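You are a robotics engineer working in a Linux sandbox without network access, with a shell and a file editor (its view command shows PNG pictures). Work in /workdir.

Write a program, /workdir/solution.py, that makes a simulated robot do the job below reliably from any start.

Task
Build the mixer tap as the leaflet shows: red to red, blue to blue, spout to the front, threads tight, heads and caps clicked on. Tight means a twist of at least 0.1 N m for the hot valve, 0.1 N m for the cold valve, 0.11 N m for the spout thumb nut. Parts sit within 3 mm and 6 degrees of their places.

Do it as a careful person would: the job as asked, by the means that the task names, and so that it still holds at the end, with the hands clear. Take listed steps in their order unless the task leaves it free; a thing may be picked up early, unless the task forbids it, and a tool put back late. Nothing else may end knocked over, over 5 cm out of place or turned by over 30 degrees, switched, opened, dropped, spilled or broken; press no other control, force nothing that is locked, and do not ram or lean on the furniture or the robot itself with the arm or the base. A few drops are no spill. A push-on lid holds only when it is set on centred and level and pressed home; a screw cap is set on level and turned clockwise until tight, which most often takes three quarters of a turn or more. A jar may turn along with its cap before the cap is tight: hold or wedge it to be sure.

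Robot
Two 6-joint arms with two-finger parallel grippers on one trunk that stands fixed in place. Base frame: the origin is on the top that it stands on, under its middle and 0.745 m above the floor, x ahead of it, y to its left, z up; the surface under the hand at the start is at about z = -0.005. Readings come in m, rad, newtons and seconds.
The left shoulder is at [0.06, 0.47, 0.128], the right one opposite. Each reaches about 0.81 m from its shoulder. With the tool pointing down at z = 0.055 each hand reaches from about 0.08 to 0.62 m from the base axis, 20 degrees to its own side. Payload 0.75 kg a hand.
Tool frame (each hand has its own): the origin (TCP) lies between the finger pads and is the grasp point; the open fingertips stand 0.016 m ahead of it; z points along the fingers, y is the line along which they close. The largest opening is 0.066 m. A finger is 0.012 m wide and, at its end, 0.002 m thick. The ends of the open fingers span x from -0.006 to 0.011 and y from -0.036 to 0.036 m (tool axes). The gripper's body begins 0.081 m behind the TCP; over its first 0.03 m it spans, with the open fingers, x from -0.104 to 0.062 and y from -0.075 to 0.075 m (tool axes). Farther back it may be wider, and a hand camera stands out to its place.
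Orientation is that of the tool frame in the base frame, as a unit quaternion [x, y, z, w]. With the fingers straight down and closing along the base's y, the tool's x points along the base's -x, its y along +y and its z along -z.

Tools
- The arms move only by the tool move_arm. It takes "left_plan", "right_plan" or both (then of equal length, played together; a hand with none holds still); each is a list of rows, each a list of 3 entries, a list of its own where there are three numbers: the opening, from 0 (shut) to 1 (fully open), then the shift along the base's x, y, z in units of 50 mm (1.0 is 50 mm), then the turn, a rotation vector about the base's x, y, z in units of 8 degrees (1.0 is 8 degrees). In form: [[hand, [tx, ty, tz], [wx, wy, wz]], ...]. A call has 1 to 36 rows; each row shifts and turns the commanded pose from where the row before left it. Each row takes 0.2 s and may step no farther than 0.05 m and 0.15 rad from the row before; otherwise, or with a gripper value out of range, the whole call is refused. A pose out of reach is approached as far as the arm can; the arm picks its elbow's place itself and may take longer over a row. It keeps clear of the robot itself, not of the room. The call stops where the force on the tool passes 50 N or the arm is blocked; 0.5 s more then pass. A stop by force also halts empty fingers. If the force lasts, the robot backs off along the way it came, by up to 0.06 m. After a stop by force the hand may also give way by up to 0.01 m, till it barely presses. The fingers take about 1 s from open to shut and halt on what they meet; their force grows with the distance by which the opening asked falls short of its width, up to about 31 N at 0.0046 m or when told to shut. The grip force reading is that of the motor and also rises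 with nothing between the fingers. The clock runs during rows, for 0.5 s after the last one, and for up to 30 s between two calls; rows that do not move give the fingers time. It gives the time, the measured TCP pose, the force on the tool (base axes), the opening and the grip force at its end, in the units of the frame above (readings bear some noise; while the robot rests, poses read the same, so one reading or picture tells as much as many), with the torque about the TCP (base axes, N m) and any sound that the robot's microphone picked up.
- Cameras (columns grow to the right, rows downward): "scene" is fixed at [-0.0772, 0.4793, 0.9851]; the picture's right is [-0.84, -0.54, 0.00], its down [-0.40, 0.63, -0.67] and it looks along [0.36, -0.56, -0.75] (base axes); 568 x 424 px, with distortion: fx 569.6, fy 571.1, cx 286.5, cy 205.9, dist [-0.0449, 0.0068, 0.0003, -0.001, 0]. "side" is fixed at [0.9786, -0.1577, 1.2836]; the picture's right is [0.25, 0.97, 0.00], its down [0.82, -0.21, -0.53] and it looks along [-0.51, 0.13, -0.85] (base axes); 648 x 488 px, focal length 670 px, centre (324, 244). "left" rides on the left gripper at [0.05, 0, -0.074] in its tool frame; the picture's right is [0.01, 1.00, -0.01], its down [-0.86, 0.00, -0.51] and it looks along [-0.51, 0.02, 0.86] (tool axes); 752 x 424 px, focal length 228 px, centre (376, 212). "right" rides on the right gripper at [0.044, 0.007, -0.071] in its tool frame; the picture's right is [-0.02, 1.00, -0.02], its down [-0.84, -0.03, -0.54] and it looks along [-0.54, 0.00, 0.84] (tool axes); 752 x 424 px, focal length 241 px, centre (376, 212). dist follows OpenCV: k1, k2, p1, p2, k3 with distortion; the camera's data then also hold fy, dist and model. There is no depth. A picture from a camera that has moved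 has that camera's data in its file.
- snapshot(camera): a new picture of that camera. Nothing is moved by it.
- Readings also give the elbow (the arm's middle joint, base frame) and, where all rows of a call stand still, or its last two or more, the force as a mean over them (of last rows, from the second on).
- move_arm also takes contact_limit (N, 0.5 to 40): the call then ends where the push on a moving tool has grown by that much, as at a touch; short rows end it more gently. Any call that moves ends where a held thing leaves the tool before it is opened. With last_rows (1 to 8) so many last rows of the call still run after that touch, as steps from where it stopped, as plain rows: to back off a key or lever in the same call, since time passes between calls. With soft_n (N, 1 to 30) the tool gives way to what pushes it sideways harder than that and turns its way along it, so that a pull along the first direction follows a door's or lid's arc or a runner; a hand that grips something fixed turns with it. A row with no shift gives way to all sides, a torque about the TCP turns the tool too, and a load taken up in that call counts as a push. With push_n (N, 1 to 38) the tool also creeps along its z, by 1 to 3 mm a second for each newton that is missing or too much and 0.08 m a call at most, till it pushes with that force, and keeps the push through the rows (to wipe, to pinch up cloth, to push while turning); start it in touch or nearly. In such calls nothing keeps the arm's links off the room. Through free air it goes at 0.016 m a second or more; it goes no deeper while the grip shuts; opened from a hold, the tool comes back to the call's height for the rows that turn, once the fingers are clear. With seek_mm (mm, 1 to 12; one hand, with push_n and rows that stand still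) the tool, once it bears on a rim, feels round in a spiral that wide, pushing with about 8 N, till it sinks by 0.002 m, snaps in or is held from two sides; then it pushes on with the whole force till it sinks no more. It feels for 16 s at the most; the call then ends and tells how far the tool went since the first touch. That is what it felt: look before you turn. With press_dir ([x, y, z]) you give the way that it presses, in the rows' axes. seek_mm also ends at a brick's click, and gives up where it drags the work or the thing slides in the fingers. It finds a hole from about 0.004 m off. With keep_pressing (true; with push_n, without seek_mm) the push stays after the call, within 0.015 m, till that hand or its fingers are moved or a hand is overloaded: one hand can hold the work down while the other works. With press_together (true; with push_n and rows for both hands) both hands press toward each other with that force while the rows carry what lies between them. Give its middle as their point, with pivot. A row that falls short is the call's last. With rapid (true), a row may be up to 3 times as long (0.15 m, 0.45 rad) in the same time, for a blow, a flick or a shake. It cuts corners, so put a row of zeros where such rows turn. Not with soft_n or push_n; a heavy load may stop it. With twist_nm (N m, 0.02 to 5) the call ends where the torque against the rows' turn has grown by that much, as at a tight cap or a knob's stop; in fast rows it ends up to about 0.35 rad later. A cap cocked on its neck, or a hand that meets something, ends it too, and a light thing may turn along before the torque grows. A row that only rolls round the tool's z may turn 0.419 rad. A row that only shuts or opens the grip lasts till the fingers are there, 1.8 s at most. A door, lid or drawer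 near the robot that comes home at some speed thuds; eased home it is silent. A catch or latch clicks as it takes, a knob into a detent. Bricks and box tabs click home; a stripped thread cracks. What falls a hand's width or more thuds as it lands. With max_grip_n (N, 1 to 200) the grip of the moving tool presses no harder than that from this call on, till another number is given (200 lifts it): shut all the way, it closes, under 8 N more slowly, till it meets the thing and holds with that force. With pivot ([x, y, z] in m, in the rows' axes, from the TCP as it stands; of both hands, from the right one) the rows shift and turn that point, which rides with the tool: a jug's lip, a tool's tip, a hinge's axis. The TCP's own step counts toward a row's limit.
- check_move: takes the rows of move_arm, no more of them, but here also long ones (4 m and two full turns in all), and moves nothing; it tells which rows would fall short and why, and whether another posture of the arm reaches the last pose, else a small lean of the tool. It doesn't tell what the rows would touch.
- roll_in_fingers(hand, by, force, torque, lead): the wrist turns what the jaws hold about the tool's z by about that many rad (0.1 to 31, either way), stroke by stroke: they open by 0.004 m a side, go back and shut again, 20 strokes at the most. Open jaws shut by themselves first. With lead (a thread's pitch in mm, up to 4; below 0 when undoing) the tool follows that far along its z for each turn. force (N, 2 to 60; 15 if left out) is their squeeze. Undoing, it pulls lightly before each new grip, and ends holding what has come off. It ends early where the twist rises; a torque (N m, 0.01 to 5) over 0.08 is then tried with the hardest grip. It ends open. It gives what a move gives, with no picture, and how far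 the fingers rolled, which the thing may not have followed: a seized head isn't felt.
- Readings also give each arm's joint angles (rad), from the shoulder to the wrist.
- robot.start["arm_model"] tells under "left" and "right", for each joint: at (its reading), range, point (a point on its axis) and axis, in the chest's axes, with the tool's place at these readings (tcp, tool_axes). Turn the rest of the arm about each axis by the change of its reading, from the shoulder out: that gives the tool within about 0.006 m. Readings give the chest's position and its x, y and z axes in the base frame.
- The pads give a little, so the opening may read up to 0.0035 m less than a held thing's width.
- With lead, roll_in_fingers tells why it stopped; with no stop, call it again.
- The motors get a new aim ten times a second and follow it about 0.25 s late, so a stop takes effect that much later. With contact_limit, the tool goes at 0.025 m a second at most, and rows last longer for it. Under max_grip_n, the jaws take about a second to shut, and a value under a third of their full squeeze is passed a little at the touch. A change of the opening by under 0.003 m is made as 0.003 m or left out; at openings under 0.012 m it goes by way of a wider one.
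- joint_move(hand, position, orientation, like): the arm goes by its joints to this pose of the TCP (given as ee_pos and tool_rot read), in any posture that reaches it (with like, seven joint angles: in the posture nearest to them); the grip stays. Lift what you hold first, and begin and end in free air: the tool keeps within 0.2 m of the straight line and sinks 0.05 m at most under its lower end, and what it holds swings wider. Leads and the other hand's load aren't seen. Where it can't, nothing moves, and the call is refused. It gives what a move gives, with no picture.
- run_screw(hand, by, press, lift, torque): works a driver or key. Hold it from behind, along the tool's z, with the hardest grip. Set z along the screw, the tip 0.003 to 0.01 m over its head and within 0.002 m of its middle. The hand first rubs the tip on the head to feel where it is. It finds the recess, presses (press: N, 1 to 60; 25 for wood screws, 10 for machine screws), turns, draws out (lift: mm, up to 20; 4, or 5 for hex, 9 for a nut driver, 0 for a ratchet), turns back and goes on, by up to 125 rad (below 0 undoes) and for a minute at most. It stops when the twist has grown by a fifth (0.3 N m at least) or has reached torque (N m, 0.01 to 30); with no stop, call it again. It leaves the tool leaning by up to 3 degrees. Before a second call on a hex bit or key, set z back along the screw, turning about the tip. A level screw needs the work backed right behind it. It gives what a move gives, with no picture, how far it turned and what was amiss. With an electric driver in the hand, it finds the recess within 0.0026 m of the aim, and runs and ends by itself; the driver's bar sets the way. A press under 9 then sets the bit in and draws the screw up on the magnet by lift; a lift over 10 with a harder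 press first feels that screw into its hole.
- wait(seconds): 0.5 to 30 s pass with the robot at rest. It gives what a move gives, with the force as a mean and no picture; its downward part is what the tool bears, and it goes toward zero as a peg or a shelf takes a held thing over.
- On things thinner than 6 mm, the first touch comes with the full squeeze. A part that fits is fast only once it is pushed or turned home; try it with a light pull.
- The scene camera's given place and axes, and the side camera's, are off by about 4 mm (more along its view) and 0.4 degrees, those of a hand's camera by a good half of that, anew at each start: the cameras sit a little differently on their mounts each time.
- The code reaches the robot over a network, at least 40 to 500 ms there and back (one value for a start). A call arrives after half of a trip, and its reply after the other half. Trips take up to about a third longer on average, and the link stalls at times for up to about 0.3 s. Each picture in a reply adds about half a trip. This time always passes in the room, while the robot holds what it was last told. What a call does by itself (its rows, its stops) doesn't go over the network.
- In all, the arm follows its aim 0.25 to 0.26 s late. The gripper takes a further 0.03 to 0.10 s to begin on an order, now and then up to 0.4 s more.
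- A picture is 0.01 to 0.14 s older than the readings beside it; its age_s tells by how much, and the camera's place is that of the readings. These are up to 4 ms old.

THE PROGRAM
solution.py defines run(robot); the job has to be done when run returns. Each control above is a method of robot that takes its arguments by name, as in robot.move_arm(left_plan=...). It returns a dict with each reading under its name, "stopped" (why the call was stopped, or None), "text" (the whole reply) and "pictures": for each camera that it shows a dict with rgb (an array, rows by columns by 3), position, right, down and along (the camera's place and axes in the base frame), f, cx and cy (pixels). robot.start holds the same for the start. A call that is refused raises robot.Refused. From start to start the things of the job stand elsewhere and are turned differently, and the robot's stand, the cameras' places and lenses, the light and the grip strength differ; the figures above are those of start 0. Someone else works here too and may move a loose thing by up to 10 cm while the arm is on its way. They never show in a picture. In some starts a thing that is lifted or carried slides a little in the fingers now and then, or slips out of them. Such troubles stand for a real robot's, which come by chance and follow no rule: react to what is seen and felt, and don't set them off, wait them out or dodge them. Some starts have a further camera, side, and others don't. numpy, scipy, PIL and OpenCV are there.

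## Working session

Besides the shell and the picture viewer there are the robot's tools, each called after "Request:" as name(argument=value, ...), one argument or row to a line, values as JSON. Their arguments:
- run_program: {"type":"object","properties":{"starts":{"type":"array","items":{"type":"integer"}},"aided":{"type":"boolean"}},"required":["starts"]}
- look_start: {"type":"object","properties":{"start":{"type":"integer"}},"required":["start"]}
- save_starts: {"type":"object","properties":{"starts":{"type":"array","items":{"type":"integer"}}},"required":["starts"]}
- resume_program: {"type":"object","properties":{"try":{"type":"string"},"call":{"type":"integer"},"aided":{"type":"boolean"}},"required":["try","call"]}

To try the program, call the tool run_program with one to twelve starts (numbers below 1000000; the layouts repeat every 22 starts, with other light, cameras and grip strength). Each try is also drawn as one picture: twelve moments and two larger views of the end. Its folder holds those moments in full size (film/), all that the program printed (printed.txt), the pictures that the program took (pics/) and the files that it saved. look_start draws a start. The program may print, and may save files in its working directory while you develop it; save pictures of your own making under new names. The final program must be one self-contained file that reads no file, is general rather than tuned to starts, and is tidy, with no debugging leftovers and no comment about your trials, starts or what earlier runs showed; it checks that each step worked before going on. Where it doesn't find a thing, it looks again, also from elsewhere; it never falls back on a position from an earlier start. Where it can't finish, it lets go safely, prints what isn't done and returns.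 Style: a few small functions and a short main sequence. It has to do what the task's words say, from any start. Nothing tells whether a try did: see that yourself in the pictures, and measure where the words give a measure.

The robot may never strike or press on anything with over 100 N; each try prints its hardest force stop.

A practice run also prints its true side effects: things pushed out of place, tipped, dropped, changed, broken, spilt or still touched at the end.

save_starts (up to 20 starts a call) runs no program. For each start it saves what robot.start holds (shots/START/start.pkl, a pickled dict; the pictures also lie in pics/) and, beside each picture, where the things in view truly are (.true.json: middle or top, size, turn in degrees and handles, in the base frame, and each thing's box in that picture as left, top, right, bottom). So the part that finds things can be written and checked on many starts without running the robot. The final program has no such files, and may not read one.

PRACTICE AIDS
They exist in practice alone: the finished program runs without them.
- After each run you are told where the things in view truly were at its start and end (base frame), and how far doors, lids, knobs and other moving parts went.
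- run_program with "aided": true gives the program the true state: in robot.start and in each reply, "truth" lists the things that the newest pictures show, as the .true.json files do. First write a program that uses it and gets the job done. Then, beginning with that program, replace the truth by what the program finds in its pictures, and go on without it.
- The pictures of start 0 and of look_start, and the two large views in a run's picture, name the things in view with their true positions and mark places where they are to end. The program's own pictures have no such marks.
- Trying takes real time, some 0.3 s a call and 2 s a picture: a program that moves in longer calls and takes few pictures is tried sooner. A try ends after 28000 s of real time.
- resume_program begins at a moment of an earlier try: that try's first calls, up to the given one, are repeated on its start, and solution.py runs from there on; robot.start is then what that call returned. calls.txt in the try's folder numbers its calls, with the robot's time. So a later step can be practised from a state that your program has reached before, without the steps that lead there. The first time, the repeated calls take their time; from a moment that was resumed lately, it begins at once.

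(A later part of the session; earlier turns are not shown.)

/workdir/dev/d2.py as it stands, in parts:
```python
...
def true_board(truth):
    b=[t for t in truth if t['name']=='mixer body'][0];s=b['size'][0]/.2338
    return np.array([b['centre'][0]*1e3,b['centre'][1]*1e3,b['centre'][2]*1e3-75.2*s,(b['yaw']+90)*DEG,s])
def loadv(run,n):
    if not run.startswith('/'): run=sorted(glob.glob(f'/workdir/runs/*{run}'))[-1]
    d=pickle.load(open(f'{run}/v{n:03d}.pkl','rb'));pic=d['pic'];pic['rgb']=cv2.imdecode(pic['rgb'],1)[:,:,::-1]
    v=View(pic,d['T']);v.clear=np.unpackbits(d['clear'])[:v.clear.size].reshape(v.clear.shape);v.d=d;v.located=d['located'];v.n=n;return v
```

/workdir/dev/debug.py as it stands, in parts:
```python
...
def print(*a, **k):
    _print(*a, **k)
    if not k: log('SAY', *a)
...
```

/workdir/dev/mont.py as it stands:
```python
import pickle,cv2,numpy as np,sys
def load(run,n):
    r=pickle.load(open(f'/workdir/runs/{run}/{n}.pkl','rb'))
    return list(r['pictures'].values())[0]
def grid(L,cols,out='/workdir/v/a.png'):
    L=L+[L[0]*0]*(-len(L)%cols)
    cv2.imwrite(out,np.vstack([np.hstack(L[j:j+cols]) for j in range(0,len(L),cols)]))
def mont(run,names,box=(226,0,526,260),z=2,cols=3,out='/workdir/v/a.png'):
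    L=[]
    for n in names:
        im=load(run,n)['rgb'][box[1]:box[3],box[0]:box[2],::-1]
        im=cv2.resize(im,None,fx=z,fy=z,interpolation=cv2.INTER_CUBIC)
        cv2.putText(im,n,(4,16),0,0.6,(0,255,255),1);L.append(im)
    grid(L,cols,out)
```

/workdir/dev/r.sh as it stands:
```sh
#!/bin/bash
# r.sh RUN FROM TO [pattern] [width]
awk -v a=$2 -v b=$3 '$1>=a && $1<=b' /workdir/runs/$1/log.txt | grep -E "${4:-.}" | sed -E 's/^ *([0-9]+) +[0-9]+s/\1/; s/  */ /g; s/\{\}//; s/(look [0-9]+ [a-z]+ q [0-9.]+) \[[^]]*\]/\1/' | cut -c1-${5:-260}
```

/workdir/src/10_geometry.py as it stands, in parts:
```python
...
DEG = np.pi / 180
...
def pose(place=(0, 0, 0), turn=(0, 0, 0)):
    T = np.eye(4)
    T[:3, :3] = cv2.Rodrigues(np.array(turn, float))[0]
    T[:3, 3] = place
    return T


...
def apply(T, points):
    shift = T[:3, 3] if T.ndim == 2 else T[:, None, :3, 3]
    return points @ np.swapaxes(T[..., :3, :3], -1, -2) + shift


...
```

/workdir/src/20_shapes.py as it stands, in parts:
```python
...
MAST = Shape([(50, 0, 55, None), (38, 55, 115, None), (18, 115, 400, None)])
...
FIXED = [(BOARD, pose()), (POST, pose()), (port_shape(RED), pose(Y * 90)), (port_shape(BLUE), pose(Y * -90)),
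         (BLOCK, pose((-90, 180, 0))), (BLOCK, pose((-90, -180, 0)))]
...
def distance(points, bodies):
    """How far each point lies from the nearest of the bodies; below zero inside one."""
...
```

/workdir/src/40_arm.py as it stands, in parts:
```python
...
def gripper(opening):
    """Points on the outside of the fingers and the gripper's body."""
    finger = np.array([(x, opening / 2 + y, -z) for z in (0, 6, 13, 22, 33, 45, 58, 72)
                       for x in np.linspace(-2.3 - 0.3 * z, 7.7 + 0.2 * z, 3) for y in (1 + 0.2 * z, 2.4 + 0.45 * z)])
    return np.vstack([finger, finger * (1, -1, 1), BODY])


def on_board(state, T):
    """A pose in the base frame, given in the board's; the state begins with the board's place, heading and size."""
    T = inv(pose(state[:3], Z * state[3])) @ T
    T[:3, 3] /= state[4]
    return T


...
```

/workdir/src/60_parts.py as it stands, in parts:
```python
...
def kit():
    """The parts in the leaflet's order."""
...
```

```bash
cd /workdir && dev/r.sh 039_start15 0 3000 'PLAN|TRUE|SAY|FOUND|IDENT|FINAL|PRESS|!' 170 | tail -n +14 | head -120
```

```text
79 PLAN hot seal [-107.8 105.5 12.1 lean 32.7 to 154] cost 6.4 left hand [-2.5 16.6 -0.2 lean 0.0 to 135] q [-1.7 0.2 2.1 -2.4 -0.8 -0.1] to [0.0 90.0 97.8 lean 0.0 to 0]
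81 ! move_arm ["left hand out of reach, approached as far as the arm can: row 10 (row 10: the arm would meet the robot's body; short by 0.014 m and 0.087 rad)"]
82 ! move_arm ["left hand out of reach, approached as far as the arm can: row 2 (row 2: the arm would meet the robot's body; short by 0.013 m and 0.087 rad)"]
96 TRUE hot seal [-109. 104.5 11.2] foot 9.1 tilt 33 yaw -26
96 SAY hot seal: the fingers missed it
102 PLAN hot seal [-106.9 103.0 12.6 lean 33.2 to 145] cost 6.1 left hand [-2.5 -16.6 -0.2 lean 0.0 to -135] q [-1.7 0.2 2.2 0.8 0.6 -0. ] to [0.0 90.0 97.8 lean 0.0 to 0
105 ! move_arm ["left hand out of reach, approached as far as the arm can: row 15 (row 15: the arm would meet the robot's body; short by 0.013 m and 0.087 rad)"]
106 ! move_arm ["left hand out of reach, approached as far as the arm can: row 2 (row 2: the arm would meet the robot's body; short by 0.013 m and 0.087 rad)"]
107 ! move_arm ["left hand out of reach, approached as far as the arm can: row 1 (row 1: the arm would meet the robot's body; short by 0.019 m and 0.14 rad)"]
108 TRUE hot seal [-106.8 103.7 11.2] foot 9.1 tilt 33 yaw -27
108 SAY hot seal: it is not where it should be
109 ! move_arm ["left hand out of reach, approached as far as the arm can: row 1 (row 1: the arm would meet the robot's body; short by 0.025 m and 0.105 rad)"]
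143 IDENT hot seal 16 9 0.67 [93.0 -298.1 7.2 lean 29.2 to 135] 5s
143 IDENT hot seal 16 1 0.60 [93.7 -296.8 1.5 lean 0.5 to 32] 1s
143 FOUND hot seal [-105.6 103.7 10.1 lean 32.4 to 147]
143 TRUE hot seal [-106.8 103.7 11.2] foot 9.1 tilt 33 yaw -27
143 PLAN hot seal [-105.6 103.7 10.1 lean 32.4 to 147] cost 8.6 left hand [-2.5 16.6 -0.2 lean 0.0 to 135] q [-1.7 0.2 2.2 -2.3 -0.7 -0. ] to [0.0 90.0 97.8 lean 0.0 to 0
181 TRUE hot seal [ 0.1 89.6 98.3] foot 96.2 tilt 1 yaw 216
227 PRESS hot seal 0.1 F 26 
227 FINAL hot seal [-1.1 90.5 98.3] foot 96.2 tilt 1 yaw 215
251 TRUE cold seal [-104.9 -104.9 11.2] foot 9.1 tilt 33 yaw -8
251 PLAN cold seal [-105.5 -104.9 11.6 lean 28.6 to -135] cost 5.9 right hand [-2.5 16.6 -0.2 lean 0.0 to 135] q [ 1.7 0.1 2.3 -0.7 0.7 -0.1] to [0.0 -90.0 97.8 lean 0.0 
281 TRUE cold seal [ 1. -89.5 98.3] foot 96.2 tilt 1 yaw -76
326 PRESS cold seal 0.8 F 24 
326 FINAL cold seal [ -0.1 -89.6 98.3] foot 96.2 tilt 1 yaw -77
326 PLAN hot valve [18.5 275.1 20.7 lean 104.0 to 165] cost 3.7 left hand [22.6 0.0 1.6 lean 80.0 to 180] q [-1.2 -0.2 2.5 0.6 0.5 -1.3] to [0.0 90.0 88.4 lean 0.0 to 0] 
373 TRUE hot valve [ -0. 90.7 119.2] foot 89.4 tilt 0 yaw -61
571 PRESS hot valve 1.6 F 20 
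571 FINAL hot valve [ -1. 89.5 112.9] foot 83.1 tilt 0 yaw 76
571 PLAN cold valve [-171.0 -238.4 4.5 lean 90.0 to 44] cost 4.9 right hand [21.5 0.0 -2.7 lean 70.0 to 180] q [ 1.4 0.1 2.3 0.3 1.1 -2.6] to [0.0 -90.0 88.4 lean 0.0 to 
607 TRUE cold valve [ 0. -90.7 119.2] foot 89.4 tilt 0 yaw 90
790 PRESS cold valve 1.6 F 18 
790 FINAL cold valve [ 0. -90.7 112.9] foot 83.1 tilt 0 yaw 227
790 PLAN hot shroud [75.8 163.0 0.1 lean 0.5 to -141] cost 1.0 left hand [-0.4 0.0 -4.8 lean 10.0 to 180] q [-0.9 0.5 1.6 -0.1 1.2 -0.5] to [0.0 90.0 99.4 lean 0.0 to 0] 
831 TRUE hot shroud [ 0.1 89.6 110.8] foot 99.8 tilt 0 yaw 131
831 FINAL hot shroud [ 0.1 89.6 110.8] foot 99.8 tilt 0 yaw 131
831 PLAN cold shroud [32.7 -232.7 -0.7 lean 0.7 to -19] cost 1.0 right hand [-2.5 0.0 -5.0 lean 0.0 to 180] q [ 1. -0.1 2.4 0. 0.8 -0. ] to [0.0 -90.0 99.4 lean 0.0 to 0]
870 TRUE cold shroud [ -1. -90.8 110.8] foot 99.8 tilt 0 yaw -58
870 FINAL cold shroud [ -1. -90.8 110.8] foot 99.8 tilt 0 yaw -58
870 PLAN hot head [104.2 -181.4 -0.9 lean 0.8 to 51] cost 1.7 right hand [-0.2 0.0 -5.8 lean 10.0 to 180] q [ 0.9 0.3 1.9 -0. 1.1 -0.1] to [0.0 90.0 127.0 lean 0.0 to 0] 
907 TRUE hot head [ 0.1 89.6 144.4] foot 128.1 tilt 1 yaw 28
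920 ! move_arm ['heard: snap']
921 PRESS hot head 2.1 F 6 snap
921 FINAL hot head [ 0.1 89.6 144.4] foot 128.1 tilt 1 yaw 28
921 PLAN cold head [35.2 212.0 0.1 lean 0.5 to -122] cost 2.1 left hand [4.0 0.0 -4.3 lean 30.0 to 180] q [-0.9 0.5 1.6 -0.2 1.5 -0.2] to [0.0 -90.0 127.0 lean 0.0 to 0] 
966 TRUE cold head [ 0. -90.7 143.3] foot 127.1 tilt 1 yaw 177
981 ! move_arm ['heard: snap']
982 PRESS cold head 0.8 F 7 snap
982 FINAL cold head [ 0. -90.7 143.3] foot 127.1 tilt 1 yaw 177
982 PLAN hot cap [-101.2 42.3 -0.5 lean 0.0 to 68] cost 1.8 left hand [-2.5 0.0 -7.0 lean 0.0 to 180] q [-1.5 0.5 1.6 -0. 1.1 -1.1] to [0.0 90.0 150.0 lean 0.0 to 0] 1.5s
996 TRUE hot cap [-100.4 42.2 8.1] foot 0.8 tilt 0 yaw 275
996 SAY hot cap: the fingers missed it
998 ! move_arm ["left hand out of reach, approached as far as the arm can: row 1 (row 1: the arm can't take that pose from this posture; short by 0.0 m and 0.052 rad)"]
1002 PLAN hot cap [-100.3 42.7 -0.1 lean 1.8 to 35] cost 1.8 left hand [-2.5 0.0 -7.0 lean 0.0 to 180] q [-1.5 0.5 1.6 -0. 1.1 -1.1] to [0.0 90.0 150.0 lean 0.0 to 0] 1.4
1015 TRUE hot cap [-101.4 42.1 8.1] foot 0.8 tilt 0 yaw 275
1015 SAY hot cap: the fingers missed it
1021 PLAN hot cap [-101.6 42.8 1.9 lean 1.4 to 132] cost 1.6 left hand [-2.5 0.0 -7.0 lean 0.0 to 180] q [-1.5 0.5 1.5 -0. 1.1 0.8] to [0.0 90.0 150.0 lean 0.0 to 0] 1.4s
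1059 TRUE hot cap [ 1.1 89.7 158. ] foot 150.7 tilt 0 yaw -22
1073 ! move_arm ['heard: snap']
1074 PRESS hot cap 0.3 F 21 snap
1074 FINAL hot cap [ 1.1 89.7 158. ] foot 150.7 tilt 0 yaw -22
1074 PLAN cold cap [-76.3 3.9 -0.3 lean 0.0 to -51] cost 1.6 right hand [-0.6 0.0 -6.8 lean 10.0 to 180] q [ 1.4 0.5 1.5 -0.1 1.3 -0.8] to [0.0 -90.0 150.0 lean 0.0 to 0]
1110 TRUE cold cap [ 0. -90.7 158. ] foot 150.7 tilt 0 yaw 269
1123 ! move_arm ['heard: snap']
1124 PRESS cold cap 0.3 F 20 snap
1124 FINAL cold cap [ 0. -90.7 158. ] foot 150.7 tilt 0 yaw 269
1124 PLAN bearing [-50.0 -262.0 8.0 lean 0.0 to 0] cost 0.8 right hand [-2.5 0.0 1.5 lean 0.0 to 180] q [ 1.2 -0.3 2.6 0. 0.8 -0.1] to [0.0 0.0 92.6 lean 0.0 to 0] 1.0s
1169 TRUE bearing [ 0. -0. 92.] foot 89.4 tilt 0 yaw 164
1169 FINAL bearing [ 0. -0. 92.] foot 89.4 tilt 0 yaw 164
1169 PLAN spout [100.0 64.0 0.6 lean 2.0 to 90] cost 1.2 left hand [2.0 0.0 -16.6 lean 10.0 to 180] q [-1.1 0.8 1. -0. 1.5 0.1] to [0.0 0.0 94.6 lean 0.0 to 0] 0.4s
1219 TRUE spout [-69.6 0.1 125.5] foot 92.5 tilt 2 yaw 0
1226 FINAL spout [-69.6 0.1 125.5] foot 92.5 tilt 2 yaw 0
1226 PLAN thumb nut [92.6 -298.4 0.7 lean 0.7 to -177] cost 0.9 right hand [-2.5 0.0 -3.0 lean 0.0 to 180] q [ 0.6 -0.1 2.4 0. 0.8 0.1] to [0.0 0.0 142.1 lean 0.0 to 0] 1
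1257 TRUE thumb nut [ 0. -0. 150.7] foot 141.8 tilt 0 yaw -3
1491 ! move_arm ['stopped in row 3 (right hand): the held thing left the tool; the commanded pose is now the measured one']
1502 SAY thumb nut: it is not on its thread
1508 SAY thumb nut: it is not where it should be
1544 IDENT thumb nut 16 95 0.84 [-178.8 136.9 -1.3 lean 40.0 to -131] 8s
1544 IDENT thumb nut 16 1 0.48 [-93.4 220.5 -0.6 lean 0.2 to 69] 1s
1544 FOUND thumb nut [-178.8 136.9 -1.3 lean 40.0 to -131]
1544 TRUE thumb nut [ 0. 0. 143.3] foot 134.4 tilt 0 yaw 111
1544 PLAN thumb nut [-178.8 136.9 -1.3 lean 40.0 to -131] cost 1.5 right hand [1.8 0.0 -1.9 lean 30.0 to 180] q [ 1.6 0.8 1. -0.1 1.2 0.8] to [0.0 0.0 142.1 lean 0.0 to 0
1549 TRUE thumb nut [ 0. 0. 143.3] foot 134.4 tilt 0 yaw 111
1549 SAY thumb nut: it is not where it should be
1588 IDENT thumb nut 15 95 0.86 [120.7 85.7 18.4 lean 102.6 to 2] 10s
1588 IDENT thumb nut 15 1 0.42 [-103.3 103.0 0.8 lean 1.0 to 25] 1s
1588 FOUND thumb nut [0.5 0.5 135.5 lean 1.1 to -58]
1588 TRUE thumb nut [ 0. 0. 143.3] foot 134.4 tilt 0 yaw 111
1588 PLAN thumb nut [0.5 0.5 135.5 lean 1.1 to -58] cost 0.8 right hand [-2.5 0.0 -3.0 lean 0.0 to 180] q [ 1.2 0.5 1.1 0. 1.6 -0. ] to [0.0 0.0 142.1 lean 0.0 to 0] 1.4s
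1620 TRUE thumb nut [ 0. -0. 143.3] foot 134.4 tilt 0 yaw 110
1681 PRESS thumb nut 0.3 F 19 
1681 FINAL thumb nut [ 0. -0. 143.3] foot 134.4 tilt 0 yaw 108
1685 SAY spout: it is not where it should be
1723 IDENT spout 13 95 0.45 [-108.6 -378.9 3.4 lean 61.4 to -83] 31s
1723 IDENT spout 13 1 0.27 [-18.8 -357.3 -6.8 lean 1.4 to 178] 1s
1723 FOUND spout [-108.6 -378.9 3.4 lean 61.4 to -83]
1723 TRUE spout [-27.9 64.5 125.5] foot 92.5 tilt 2 yaw -67
1723 TRUE spout [-27.9 64.5 125.5] foot 92.5 tilt 2 yaw -67
1723 SAY spout: no hand can get at it
1762 IDENT spout 12 95 0.55 [384.9 -298.8 29.5 lean 142.5 to 176] 26s
1762 IDENT spout 12 1 0.21 [-85.2 371.5 -7.0 lean 0.0 to 0] 1s
1762 FOUND spout [384.9 -298.8 29.5 lean 142.5 to 176]
1762 TRUE spout [-27.9 64.5 125.5] foot 92.5 tilt 2 yaw -67
1762 PLAN spout [384.9 -298.8 29.5 lean 142.5 to 176] cost inf inf 175.2 23.3 167.1 21.1 241.8 55.2 20.4 17.9 20.9 989.2 1273.3 1271.3 inf 1260.4 16.5 19.5 16.9 20.0 1293
1768 TRUE spout [-27.9 64.5 125.5] foot 92.5 tilt 2 yaw -67
1768 SAY spout: it is not where it should be
1805 IDENT spout 13 95 0.44 [151.5 -60.8 2.6 lean 6.4 to -68] 28s
1805 IDENT spout 13 1 0.23 [-15.3 -373.6 -7.0 lean 2.5 to 47] 1s
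1805 FOUND spout [151.5 -60.8 2.6 lean 6.4 to -68]
1805 TRUE spout [-27.9 64.5 125.5] foot 92.5 tilt 2 yaw -67
1805 PLAN spout [151.5 -60.8 2.6 lean 6.4 to -68] cost 2.2 right hand [6.4 0.0 -15.4 lean 20.0 to 180] q [ 1. 0.6 1.3 -0.2 1.4 -1. ] to [0.0 0.0 94.6 lean 0.0 to 0] 0.4s
1817 TRUE spout [-27.9 64.5 125.5] foot 92.5 tilt 2 yaw -67
1817 SAY spout: the fingers missed it
1823 PLAN spout [144.1 -75.2 3.6 lean 7.6 to -16] cost 1.9 right hand [6.4 0.0 -15.4 lean 20.0 to 180] q [ 0.9 0.7 1.2 -0.2 1.5 -1.1] to [0.0 0.0 94.6 lean 0.0 to 0] 0.4s
1839 TRUE spout [-27.9 64.5 125.5] foot 92.5 tilt 2 yaw -67
1839 SAY spout: the fingers missed it
1845 PLAN spout [149.7 -74.7 8.7 lean 6.5 to -33] cost 1.8 right hand [6.4 0.0 -15.4 lean 20.0 to 180] q [ 0.9 0.7 1.2 -0.2 1.5 -1. ] to [0.0 0.0 94.6 lean 0.0 to 0] 0.4s
1857 TRUE spout [-27.9 64.5 125.5] foot 92.5 tilt 2 yaw -67
1857 SAY spout: the fingers missed it
1863 PLAN spout [149.1 -76.1 13.1 lean 5.1 to -64] cost 1.3 right hand [2.0 0.0 -16.6 lean 10.0 to 180] q [ 0.9 0.6 1.3 -0. 1.4 -0.6] to [0.0 0.0 94.6 lean 0.0 to 0] 0.4s
```

```bash
cd /workdir && dev/r.sh 039_start15 1380 1510 'ROLL|grip|creep|!|look|sight' 200 | tail -42; echo; dev/r.sh 039_start15 982 1015 'ROLL|grip|creep|!|look|sight' 200
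```

```text
1392 ROLL 13 13 12 12 15 13 9 12 13 14 15 10 15 13 10
1393 grip 50.5  -> 50.2 0.1 tool [ 1.2 -1.3 139.5] scale 0.954
1396 look 161 right q 0.70 tool [ 0.1 -0.7 149. ]
1399 creep 0.1 -0.7 8.9 | 1.1 0.9 6.9 | 0.7 -0.1 2.4 | 0.8 -0.5 -0.1
1401 grip 0.0 {'max_grip_n': 22} -> 31.4 18.9 tool [ -0.3 -0.6 140.4] scale 0.954
1417 ROLL 12 14 14 16 13 17 11 10 12 11 14 9 8 13 15
1418 grip 50.5  -> 50.5 0.0 tool [ 1.4 -1.2 140.1] scale 0.954
1421 look 162 right q 0.72 tool [ -1.2 -0.1 147.9]
1425 creep -1.2 -0.1 7.8 | -0.3 0.7 6.2 | 0.6 -0.8 2.3 | 0.8 0.2 1.0 | 0.7 -0.1 -1.1
1427 grip 0.0 {'max_grip_n': 22} -> 31.0 19.1 tool [ 0.7 0.3 138. ] scale 0.954
1443 ROLL 12 11 13 10 11 12 17 9 13 14 10 12 13 10 11
1444 grip 50.5  -> 51.2 0.0 tool [ 0.5 0.4 137.7] scale 0.954
1447 look 163 right q 0.71 tool [ -0.5 0.2 145.8]
1449 creep -0.5 0.2 5.7 | -0.2 0.2 1.9 | -0.2 0.0 -0.4
1451 grip 0.0 {'max_grip_n': 22} -> 31.0 19.7 tool [ 0.3 0.3 139.6] scale 0.954
1467 ROLL 6 13 10 7 10 11 10 16 14 12 9 11 12 12 13
1468 grip 50.5  -> 50.2 0.0 tool [ 0.9 -0.5 139. ] scale 0.954
1471 look 164 right q 0.70 tool [ -0.1 0.3 146.9]
1474 creep -0.1 0.3 6.8 | 0.5 0.4 3.5 | 0.5 0.5 0.9 | 0.3 -0.1 0.1
1476 grip 0.0 {'max_grip_n': 22} -> 31.4 19.0 tool [ 0.2 0.1 139.8] scale 0.954
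1491 ! move_arm ['stopped in row 3 (right hand): the held thing left the tool; the commanded pose is now the measured one']
1493 ROLL 16 12 11 10 13 11 18 20 26 31 33 25 33 23 -14
1494 grip 50.5  -> 50.5 0.1 tool [-13. 7.7 141.7] scale 0.954
1497 look 165 right q 0.16 tool [ -2. -1. 147.8]
1500 creep -2.0 -1.0 7.7 | -0.9 -0.1 2.8 | 0.4 0.6 1.6 | 0.5 0.2 -0.3
1502 grip 0.0 {'max_grip_n': 22} -> 0.0 18.3 tool [ -0.9 0. 139.1] scale 0.954
1504 grip 16.0  -> 15.8 0.0 tool [ -1.4 0.2 139.1] scale 0.954
1507 grip 66.0  -> 66.0 0.1 tool [ -3.7 -2.7 177.2] scale 0.954
1508 look 166 right q 0.30 tool [ -4.1 -3.3 177.3]
1508 sight [0.0 0.4 142.5 lean 1.4 to -87] -> none q 0.25 thumb nut
1510 grip 66.0  -> 66.0 0.1 tool [ -5.5 -2.7 177.3] scale 0.954

988 look 114 left q 0.67 tool [-100.6 41.4 64.3]
988 sight [-101.2 42.3 -0.5 lean 0.0 to 68] -> [-101.1 42.6 -0.2 lean 0.2 to 33] q 0.75 hot cap
990 look 115 left q 0.65 tool [-97.4 41.6 29.7]
990 sight [-101.1 42.6 -0.2 lean 0.2 to 33] -> [-101.4 41.9 0.1 lean 0.2 to 29] q 0.77 hot cap
994 creep 2.3 -4.9 20.3 | 2.7 -5.4 19.8 | 3.3 -5.9 19.1 | 3.8 -5.4 18.9
996 grip 0.0 {'max_grip_n': 200} -> 0.0 25.8 tool [-95.2 35.9 26. ] scale 0.953
998 ! move_arm ["left hand out of reach, approached as far as the arm can: row 1 (row 1: the arm can't take that pose from this posture; short by 0.0 m and 0.052 rad)"]
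998 grip 16.0  -> 15.8 0.0 tool [-95.2 37.7 26.4] scale 0.953
1001 grip 66.0  -> 65.7 0.1 tool [-112.1 59.5 26.3] scale 0.953
1002 look 116 left q 0.51 tool [-110.5 60.4 25.1]
1002 sight [-101.4 41.9 0.1 lean 0.2 to 29] -> [-100.3 42.7 -0.1 lean 1.8 to 35] q 0.80 hot cap
1006 look 117 left q 0.59 tool [-109.1 49.3 48.8]
1006 sight [-100.3 42.7 -0.1 lean 1.8 to 35] -> [-101.0 42.2 0.1 lean 1.8 to 34] q 0.83 hot cap
1008 look 118 left q 0.47 tool [-107.5 45.7 28.5]
1008 sight [-101.0 42.2 0.1 lean 1.8 to 34] -> [-100.8 41.8 0.3 lean 1.8 to 34] q 0.83 hot cap
1013 creep -4.9 -0.4 9.8 | -4.7 0.9 9.3 | -3.2 -1.6 8.8 | -2.2 -3.3 8.2 | -1.8 -3.2 7.8
1015 grip 0.0 {'max_grip_n': 200} -> 0.0 25.8 tool [-99.9 38.1 15.1] scale 0.953
```

```bash
cd /workdir && cat dev/s.py dev/c.py; sed -n 1,60p dev/d2.py; for r in runs/039*; do echo $r; grep -E '  !' $r/log.txt | grep -v heard | sed -E 's/^ *[0-9]+ +[0-9]+s//; s/[0-9.]+/N/g' | sort | uniq -c | cut -c1-200; done
```

```text
from d2 import *
# s.py run zoom box views... : model overlay
run=sys.argv[1];z=int(sys.argv[2]);box={'f':(0,0,752,424),'c':(256,60,496,300),'w':(196,20,556,340),'n':(296,110,456,270)}[sys.argv[3][0]]
L=[];K=kit()
for a in sys.argv[4:]:
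    if ':' in a: run,a=a.split(':')
    v=loadv(run,int(a));B=[(p.shape,T) for p,T in zip(K,v.d['poses']) if T is not None]
    sets=[(v.edges(FIXED,B,pose(),5),pose())]+([(v.edges(B,FIXED,pose(),5),pose())] if B else [])
    L.append(draw(v,[] if sys.argv[3][1:] else sets,z,box,a))
grid(L,max(1,1510//L[0].shape[1]))
from d2 import *
# c.py zoom half run:view:part ... : crops round a part with its model
K=kit();L=[];z=int(sys.argv[1]);h=int(sys.argv[2])
for a in sys.argv[3:]:
    *r,n,i=a.split(':');run=r[0] if r else run;i=int(i)
    v=loadv(run,int(n));T=v.d['poses'][i];T=K[i].seat if T is None else T
    u,w=v.pixels(apply(inv(v.T),apply(T,Z*K[i].hold))).astype(int)
    L.append(draw(v,[(v.edges([(K[i].shape,T)],FIXED,pose(),6),pose())],z,(u-h,w-h,u+h,w+h),run+':'+n))
grid(L,max(1,1510//L[0].shape[1]) if len(L)*L[0].shape[1]>1510 else len(L))
import sys,pickle,glob,json,time
for f in sorted(glob.glob('/workdir/src/[1-9]*.py')): exec(compile(open(f).read(),f,'exec'))
from mont import grid
np.set_printoptions(precision=2,suppress=True,linewidth=200)
def draw(v,sets,z=2,box=None,text=''):
    im=cv2.resize(v.rgb[:,:,::-1].clip(0,255).astype(np.uint8),None,fx=z,fy=z,interpolation=cv2.INTER_CUBIC)
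    for (e,T),col in zip(sets,[(0,255,0),(255,0,255),(255,255,0),(0,255,255)]*9):
        for u,w in (v.project(e,T)[0]+.5)*z-.5: cv2.circle(im,(int(u*8),int(w*8)),6,col,-1,cv2.LINE_AA,3)
    if box: im=np.pad(im,((600,600),(600,600),(0,0)))[600+box[1]*z:600+box[3]*z,600+box[0]*z:600+box[2]*z].copy()
    cv2.putText(im,text,(4,14),0,0.5,(0,255,255),1)
    return im
def true_board(truth):
    b=[t for t in truth if t['name']=='mixer body'][0];s=b['size'][0]/.2338
    return np.array([b['centre'][0]*1e3,b['centre'][1]*1e3,b['centre'][2]*1e3-75.2*s,(b['yaw']+90)*DEG,s])
def loadv(run,n):
    if not run.startswith('/'): run=sorted(glob.glob(f'/workdir/runs/*{run}'))[-1]
    d=pickle.load(open(f'{run}/v{n:03d}.pkl','rb'));pic=d['pic'];pic['rgb']=cv2.imdecode(pic['rgb'],1)[:,:,::-1]
    v=View(pic,d['T']);v.clear=np.unpackbits(d['clear'])[:v.clear.size].reshape(v.clear.shape);v.d=d;v.located=d['located'];v.n=n;return v
runs/039_start1
runs/039_start10
runs/039_start12
runs/039_start14
runs/039_start15
      1     ! move_arm ["left hand out of reach, approached as far as the arm can: row N (row N: the arm can't take that pose from this posture; short by N m and N rad)"]
      6     ! move_arm ["left hand out of reach, approached as far as the arm can: row N (row N: the arm would meet the robot's body; short by N m and N rad)"]
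      1     ! move_arm ['stopped in row N (right hand): the held thing left the tool; the commanded pose is now the measured one']
runs/039_start9
      1     ! joint_move ['stopped (right hand): the held thing left the tool; the commanded pose is now the measured one']
```

```bash
cd /workdir && for r in runs/039_start{9,10,15} runs/038* runs/037* runs/036*; do echo == $r; grep -E 'ROLL|PRESS (hot valve|cold valve|thumb)|FINAL (spout|thumb)' $r/log.txt | sed -E 's/^ *([0-9]+) +[0-9]+s//' | grep -B3 -A2 PRESS | grep -v '^--' | grep -vE 'ROLL( [0-9]+){6}$' | cut -c1-100; done; cat runs/039_start15/printed.txt | tail -5; ls runs/039_start15 | grep -v pkl
```

```text
== runs/039_start9
 ROLL 10 8 11 6 9 12 7 13 10 12 13 9 7 10 6
 ROLL 30 9 11 26 72
 PRESS hot valve 1.9 F 19 
 ROLL 10 11 11 9 15 12 12 11 8 13 12 13 11 14 13
 ROLL 8 12 11 12 9 9 8 9 10 12 10 15 12 3 8
 ROLL 17 25 62
 PRESS cold valve 1.0 F 18 
 FINAL spout [-69.5  -0.2 124.7] foot 92.1 tilt 2 yaw 0
 ROLL 8 14 9 7 12 10 13 9 10 10 7 8 8 9 10
 ROLL 12 10 10 13 9 9 10 13 43
 ROLL 53
 PRESS thumb nut 0.2 F 19 
 FINAL thumb nut [  0.    0.  142.6] foot 133.7 tilt 0 yaw -35
 FINAL spout [-69.6   1.9 124.7] foot 92.1 tilt 2 yaw -1
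== runs/039_start10
 ROLL 15 12 11 15 12 11 14 17 13 13 10 17 11 14 13
 ROLL 14 11 12 12 11 10 16 10 10 13 12 12 9 21 54
 ROLL 61
 PRESS hot valve 1.9 F 20 
 ROLL 10 10 12 14 10 12 14 11 13 13 12 11 11 14 15
 ROLL 15 11 15 13 12 8 13 13 15 17 17 16 14 11 12
 ROLL 9 18 26 58
 PRESS cold valve 1.1 F 21 
 FINAL spout [-70.5   0.8 125.1] foot 92.3 tilt 2 yaw 0
 ROLL 13 13 14 12 8 10 14 13 11 12 13 13 14 12 19
 ROLL 25 49
 ROLL 44
 PRESS thumb nut -0.2 F 19 
 FINAL thumb nut [ -0.    0.  143.7] foot 134.9 tilt 0 yaw 116
 FINAL spout [-69.3   4.6 125.1] foot 92.3 tilt 2 yaw -4
== runs/039_start15
 ROLL 9 9 12 11 14 12 13 8 8 7 10 7 13 13 15
 ROLL 12 11 9 9 15 19 27 10 52
 ROLL 13 26 55
 PRESS hot valve 1.6 F 20 
 ROLL 14 16 16 17 12 13 9 10 17 14 13 10 13 16 15
 ROLL 11 14 10 13 11 11 6 11 6 10 11 11 16 7 13
 ROLL 14 14 11 12 11 13 19 57
 ROLL 58
 PRESS cold valve 1.6 F 18 
 FINAL spout [-69.6   0.1 125.5] foot 92.5 tilt 2 yaw 0
 ROLL 43
 ROLL 28 43
 PRESS thumb nut 0.3 F 19 
 FINAL thumb nut [  0.   -0.  143.3] foot 134.4 tilt 0 yaw 108
 FINAL spout [-27.9  64.5 125.5] foot 92.5 tilt 2 yaw -67
== runs/038_start1
== runs/038_start2
== runs/038_start4
== runs/037_start4
== runs/036_start5
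spout: the fingers missed it
spout: the fingers missed it
spout: the fingers missed it
spout: the fingers missed it
Not fitted: spout
calls.txt
film
film.png
k.txt
log.txt
pics
printed.txt
solution.py
```

```bash
cd /workdir/dev && python s.py 039_start15 1 f 164 165 166 175 && python - <<'E'
from d2 import *
for n in (140,150,163,164,165,166,167,175,190,200):
    v=loadv('039_start15',n);t=v.d['truth']
    b=true_board(t);print(n,b[:3],b[3]/DEG,v.d['state'][:3],v.d['state'][3]/DEG,v.located,[(x['name'],x['yaw'],np.round(np.array(x['centre'])*1e3,1)) for x in t if 'spout' in x['name']])
E
```

```text
140 [206.   -42.     6.27] -6.0 [208.75 -39.55   5.71] -5.384765403989734 True [('spout bearing', 68.0, array([205., -43., 143.])), ('swivel spout', -5.0, array([301., -56.,  36.])), ('spout thumb nut', -144.0, array([ 264., -334.,   15.]))]
150 [206.   -41.     6.27] -6.0 [208.36 -39.49   5.68] -5.374756579518573 True [('spout bearing', 68.0, array([206., -41.,  94.])), ('swivel spout', -96.0, array([140., -34., 126.])), ('spout thumb nut', -144.0, array([ 264., -334.,   15.]))]
163 [205.   -44.     6.27] -6.0 [207.67 -40.32   5.69] -5.3956664705270745 True [('spout bearing', 57.0, array([205., -44.,  94.])), ('swivel spout', -161.0, array([183.,  19., 126.])), ('spout thumb nut', 24.0, array([205., -44., 144.]))]
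164 [205.   -44.     6.27] -6.0 [207.6  -40.42   5.69] -5.397399707269477 True [('spout bearing', 57.0, array([205., -45.,  94.])), ('swivel spout', -161.0, array([183.,  19., 126.])), ('spout thumb nut', 144.0, array([205., -44., 143.]))]
165 [233.   -16.     6.27] -6.0 [207.6  -40.42   5.69] -5.397399707269477 False [('spout bearing', 57.0, array([233., -17.,  94.])), ('swivel spout', -162.0, array([212.,  48., 126.])), ('spout thumb nut', 15.0, array([233., -16., 143.]))]
166 [233.   -16.     6.27] -6.0 [207.6  -40.42   5.69] -5.397399707269477 False [('spout bearing', 57.0, array([233., -17.,  94.])), ('swivel spout', -162.0, array([212.,  48., 126.])), ('spout thumb nut', 15.0, array([233., -16., 143.]))]
167 [233.   -16.     6.27] -6.0 [207.6  -40.42   5.69] -5.397399707269477 False [('spout bearing', 57.0, array([233., -17.,  94.])), ('swivel spout', -162.0, array([212.,  48., 126.])), ('spout thumb nut', 15.0, array([233., -16., 143.]))]
175 [233.   -16.     6.27] -6.0 [233.82 -14.84   5.77] -5.330353163291145 True [('spout bearing', 57.0, array([233., -17.,  94.])), ('swivel spout', -162.0, array([212.,  48., 126.])), ('spout thumb nut', 15.0, array([233., -16., 143.]))]
190 [232.   -16.     6.27] -6.0 [234.95 -13.4    5.71] -5.1082802138780785 True [('spout bearing', 57.0, array([232., -17.,  94.])), ('swivel spout', -162.0, array([212.,  48., 126.])), ('spout thumb nut', 14.0, array([232., -16., 143.]))]
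200 [232.   -17.     6.27] -6.0 [234.58 -14.13   5.77] -5.1137293841503295 True [('spout bearing', 56.0, array([233., -18.,  94.])), ('swivel spout', -163.0, array([212.,  47., 126.])), ('spout thumb nut', 12.0, array([232., -17., 143.]))]
```

View /workdir/v/a.png

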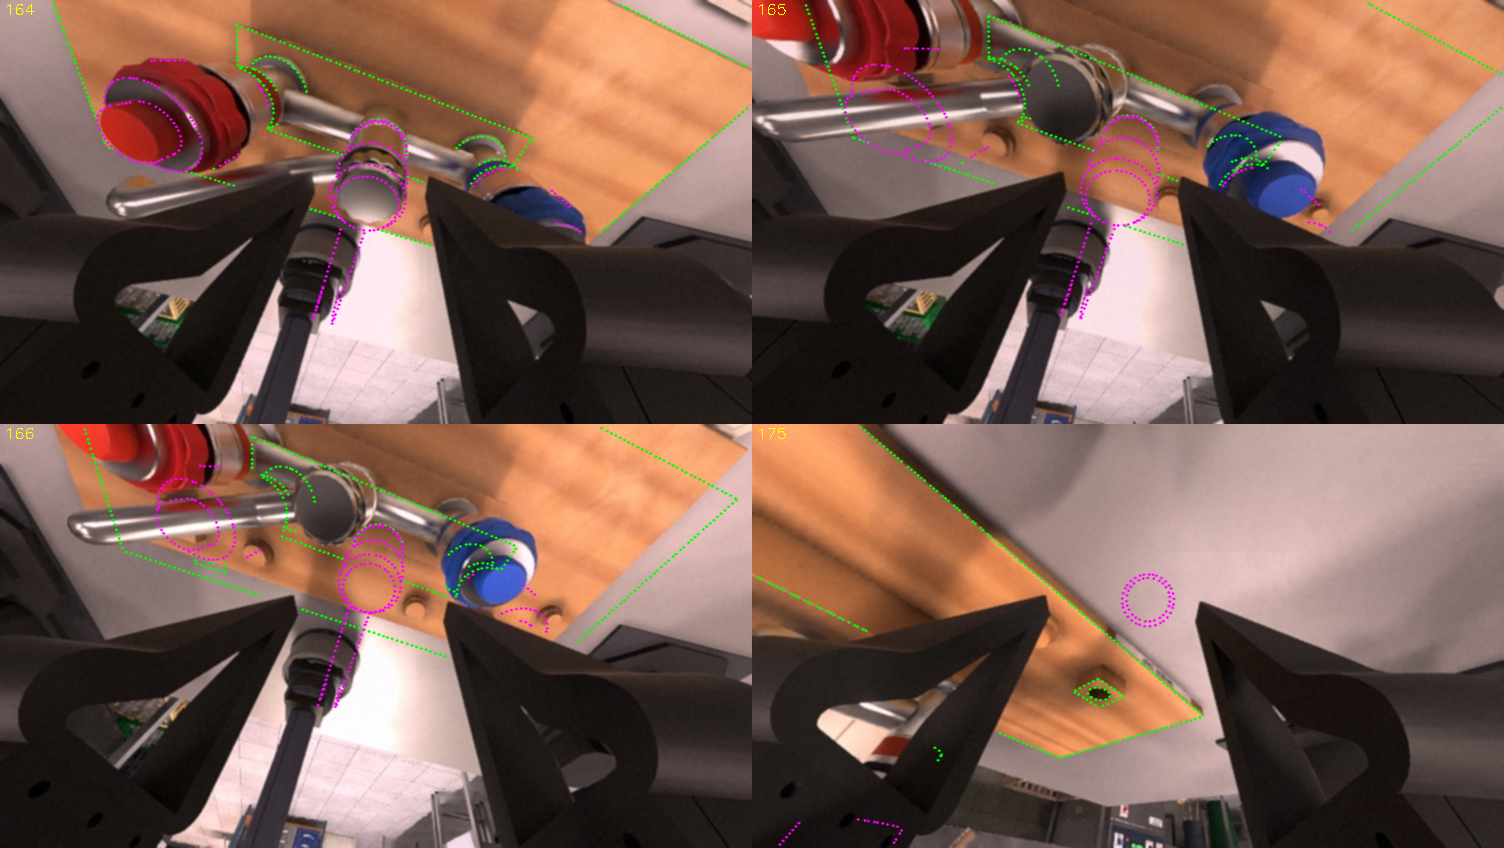

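```bash
cd /workdir/dev && python - <<'E'
from d2 import *
for run,rng in (('039_start15',range(148,166)),):
  for n in rng:
    v=loadv(run,n);t=v.d['truth']
    b=true_board(t);print(n,b[:3],v.d['tool'][:3,3],[(x['yaw'],round(x['centre'][2]*1e3,1)) for x in t if 'spout' in x['name']])
E
cd ..; dev/r.sh 039_start15 1257 1380 'ROLL|grip|creep|!' 120
```

```text
148 [206.   -41.     6.27] [-68.59   1.47  99.43] [(68.0, 94.0), (-96.0, 126.0), (-144.0, 15.0)]
149 [206.   -41.     6.27] [  94.9  -296.77   59.41] [(68.0, 94.0), (-96.0, 126.0), (-144.0, 15.0)]
150 [206.   -41.     6.27] [  94.74 -296.97   26.46] [(68.0, 94.0), (-96.0, 126.0), (-144.0, 15.0)]
151 [206.   -41.     6.27] [  94.64 -297.3    48.89] [(68.0, 94.0), (-96.0, 126.0), (-144.0, 59.0)]
152 [206.   -41.     6.27] [ -0.22   1.03 181.81] [(68.0, 94.0), (-96.0, 126.0), (-99.0, 185.0)]
153 [206.   -41.     6.27] [ -0.69   2.19 156.08] [(68.0, 94.0), (-96.0, 126.0), (-99.0, 161.0)]
154 [206.   -41.     6.27] [  0.43   0.78 178.56] [(68.0, 94.0), (-96.0, 126.0), (-99.0, 150.0)]
155 [206.   -41.     6.27] [  1.52   1.76 171.33] [(68.0, 94.0), (-96.0, 126.0), (-99.0, 150.0)]
156 [206.   -41.     6.27] [  0.11   0.28 145.78] [(68.0, 94.0), (-96.0, 126.0), (-99.0, 150.0)]
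157 [205.   -43.     6.27] [ -0.31   1.67 145.32] [(57.0, 94.0), (-161.0, 126.0), (22.0, 149.0)]
158 [205.   -43.     6.27] [ -1.75   0.68 147.84] [(57.0, 94.0), (-161.0, 126.0), (142.0, 148.0)]
159 [205.   -43.     6.27] [  0.09  -0.5  148.73] [(57.0, 94.0), (-161.0, 126.0), (-98.0, 147.0)]
160 [205.   -44.     6.27] [  0.42   0.71 149.96] [(57.0, 94.0), (-161.0, 126.0), (24.0, 147.0)]
161 [205.   -44.     6.27] [  0.12  -0.66 148.96] [(57.0, 94.0), (-161.0, 126.0), (143.0, 146.0)]
162 [205.   -44.     6.27] [ -1.17  -0.15 147.94] [(57.0, 94.0), (-161.0, 126.0), (-97.0, 145.0)]
163 [205.   -44.     6.27] [ -0.46   0.16 145.76] [(57.0, 94.0), (-161.0, 126.0), (24.0, 144.0)]
164 [205.   -44.     6.27] [ -0.11   0.27 146.85] [(57.0, 94.0), (-161.0, 126.0), (144.0, 143.0)]
165 [233.   -16.     6.27] [ -1.96  -0.95 147.85] [(57.0, 94.0), (-162.0, 126.0), (15.0, 143.0)]
1266 creep 0.1 0.3 5.7 | 0.4 0.8 3.2 | 0.4 -0.1 -0.4
1273 ROLL 10 8 9 9 14 10
1274 grip 0.0 {'max_grip_n': 22} -> 29.7 19.1 tool [ -1.4 -1.1 134.9] scale 0.954
1290 ROLL 11 13 11 13 13 13 15 13 15 15 13 14 21 15 17
1291 grip 50.5  -> 50.8 0.1 tool [ 2.3 -1.4 133. ] scale 0.954
1298 creep -0.3 1.7 5.2 | 1.4 1.1 1.9 | 0.9 0.3 1.1 | 0.8 -0.0 1.1 | 0.2 0.1 -0.1
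1300 grip 0.0 {'max_grip_n': 22} -> 31.0 18.7 tool [ 0.6 -0.2 139.8] scale 0.954
1316 ROLL 14 12 15 12 7 11 12 13 11 11 10 9 15 17 16
1317 grip 50.5  -> 50.2 0.1 tool [ 0.6 -0.6 139.4] scale 0.954
1323 creep -1.8 0.7 7.7 | -0.2 1.3 5.7 | 0.1 0.1 2.7 | 0.0 -0.1 0.2
1325 grip 0.0 {'max_grip_n': 22} -> 31.4 18.8 tool [ -0.3 0.1 139.2] scale 0.954
1341 ROLL 13 16 13 12 11 16 11 11 12 8 10 12 14 12 11
1342 grip 50.5  -> 50.5 0.0 tool [ 0.7 -0.5 138.9] scale 0.954
1349 creep 0.1 -0.5 8.6 | -0.5 0.4 6.5 | -0.3 0.2 3.7 | -0.2 0.4 1.2 | 0.2 -0.5 -1.3
1351 grip 0.0 {'max_grip_n': 22} -> 31.0 19.4 tool [ 0.2 -0.7 138.7] scale 0.954
1367 ROLL 10 12 15 13 14 11 15 6 11 13 10 12 11 13 9
1368 grip 50.5  -> 51.2 0.0 tool [ 1.1 -0.8 138.5] scale 0.954
1374 creep 0.4 0.7 9.9 | 0.6 -0.1 5.7 | 0.6 -0.3 2.1 | 0.6 -0.4 0.1
1376 grip 0.0 {'max_grip_n': 22} -> 31.0 19.2 tool [ -0.1 -0.5 140.1] scale 0.954
```

```bash
cd /workdir/dev && python - <<'E'
from d2 import *
K=kit()
for n in (114,115,116,117,118,119,120,121):
    v=loadv('039_start15',n);d=v.d;T=d['tool'];st=d['state']
    g=gripper(d['opening']);P=apply(T,g/st[4])
    out=[]
    for name,b in [('fixed',FIXED),('mast',[(MAST,on_board(st,pose()))])]+[(p.name,[(p.shape,Tp)]) for p,Tp in zip(K,d['poses']) if Tp is not None and 'cap' not in p.name]:
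        D=distance(P,b)
        if D.min()<30: out.append((name,round(D.min(),1),g[D.argmin()].round()))
    print(n,T[:3,3],'x',T[:3,0],'z',T[:3,2],d['q'],out)
print(on_board(st,pose())[:3,3])
E
cd ..; sed -n 986,1003p runs/039_start15/calls.txt | cut -c1-200; ls runs/039_start15/film; cd dev; python s.py 039_start15 1 f 115 116 118 121
```

```text
114 [-100.56   41.39   64.35] x [-0.97  0.26  0.  ] z [-0.   -0.01 -1.  ] [-1.46  0.38  1.52 -0.03  1.21 -1.08] [('fixed', np.float64(23.5), array([-104.,    0.,  -97.])), ('mast', np.float64(27.7), array([ 62., -30., -97.])), ('hot head', np.float64(23.2), array([-45.,  75., -97.]))]
115 [-97.38  41.55  29.67] x [-0.97  0.26 -0.  ] z [ 0. -0. -1.] [-1.46  0.42  1.56 -0.03  1.12 -1.08] [('fixed', np.float64(6.9), array([-104.,    0.,  -97.])), ('mast', np.float64(19.7), array([ 62., -20., -85.])), ('hot valve', np.float64(27.4), array([-45.,  75., -97.])), ('hot shroud', np.float64(16.6), array([-45.,  75., -97.])), ('hot head', np.float64(11.9), array([-45.,  75., -97.]))]
116 [-110.49   60.4    25.12] x [-0.97  0.26 -0.02] z [ 0.02 -0.   -1.  ] [-1.49  0.37  1.67 -0.01  1.07 -1.11] [('fixed', np.float64(6.4), array([-104.,  -30.,  -97.])), ('mast', np.float64(17.6), array([ 40., -75., -97.])), ('hot valve', np.float64(19.3), array([-104.,   30.,  -97.])), ('hot shroud', np.float64(9.0), array([-87.,  30., -97.])), ('hot head', np.float64(3.9), array([-104.,   30.,  -97.]))]
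117 [-109.12   49.27   48.85] x [-0.96  0.27  0.03] z [-0.02  0.04 -1.  ] [-1.47  0.4   1.53 -0.04  1.23 -1.07] [('fixed', np.float64(12.7), array([-104.,    0.,  -97.])), ('mast', np.float64(23.0), array([  62.,  -30., -135.])), ('hot head', np.float64(19.0), array([-87.,  30., -97.]))]
118 [-107.52   45.75   28.49] x [-0.97  0.26  0.03] z [-0.04 -0.   -1.  ] [-1.46  0.41  1.59 -0.06  1.12 -1.06] [('fixed', np.float64(5.7), array([-104.,  -30.,  -97.])), ('mast', np.float64(17.7), array([ 62., -20., -85.])), ('hot valve', np.float64(27.3), array([-87.,  30., -97.])), ('hot shroud', np.float64(17.2), array([-87.,  30., -97.])), ('hot head', np.float64(14.8), array([-87.,  30., -97.]))]
119 [-88.37  69.89  26.7 ] x [-0.97  0.24  0.06] z [-0.05  0.05 -1.  ] [-1.4   0.43  1.56 -0.07  1.18 -1.02] [('fixed', np.float64(4.4), array([-87., -30., -97.])), ('hot seal', np.float64(25.5), array([-87.,  30., -97.])), ('hot valve', np.float64(8.4), array([-71.,  30., -97.])), ('hot shroud', np.float64(2.3), array([-87.,  30., -97.])), ('hot head', np.float64(-3.1), array([-71.,  30., -97.]))]
120 [-96.61  45.73  57.76] x [0.5  0.87 0.01] z [-0.    0.02 -1.  ] [-1.44  0.43  1.46 -0.03  1.24  0.76] [('fixed', np.float64(27.2), array([  6.,  75., -97.])), ('mast', np.float64(21.6), array([ -45.,  -75., -135.])), ('hot head', np.float64(20.2), array([ 62.,  30., -97.]))]
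121 [-99.99  43.9   29.22] x [ 0.49  0.87 -0.  ] z [ 0.02 -0.01 -1.  ] [-1.46  0.44  1.53 -0.01  1.12  0.74] [('fixed', np.float64(24.1), array([  6.,  75., -97.])), ('mast', np.float64(17.9), array([ -45.,  -75., -135.])), ('hot shroud', np.float64(23.2), array([ 62.,  30., -97.])), ('hot head', np.float64(19.4), array([ 62.,  30., -97.]))]
[-221.8    20.86   -5.92]
986 1391.4 s joint_move
987 1393.7 s move_arm
988 1393.9 s snapshot
989 1395.6 s move_arm
990 1395.8 s snapshot
991 1397.4 s move_arm
992 1398.7 s move_arm
993 1399.9 s move_arm
994 1401.2 s move_arm
995 1402.1 s move_arm
996 1403.5 s move_arm
997 1404.6 s move_arm
998 1406.9 s move_arm
999 1408.4 s move_arm
1000 1409.3 s move_arm
1001 1411.0 s move_arm
1002 1411.1 s snapshot
1003 1414.5 s move_arm
00_0s.png
01_88s.png
02_142s.png
03_283s.png
04_435s.png
05_735s.png
06_906s.png
07_1240s.png
08_1526s.png
09_2083s.png
10_2454s.png
11_2730s.png
```

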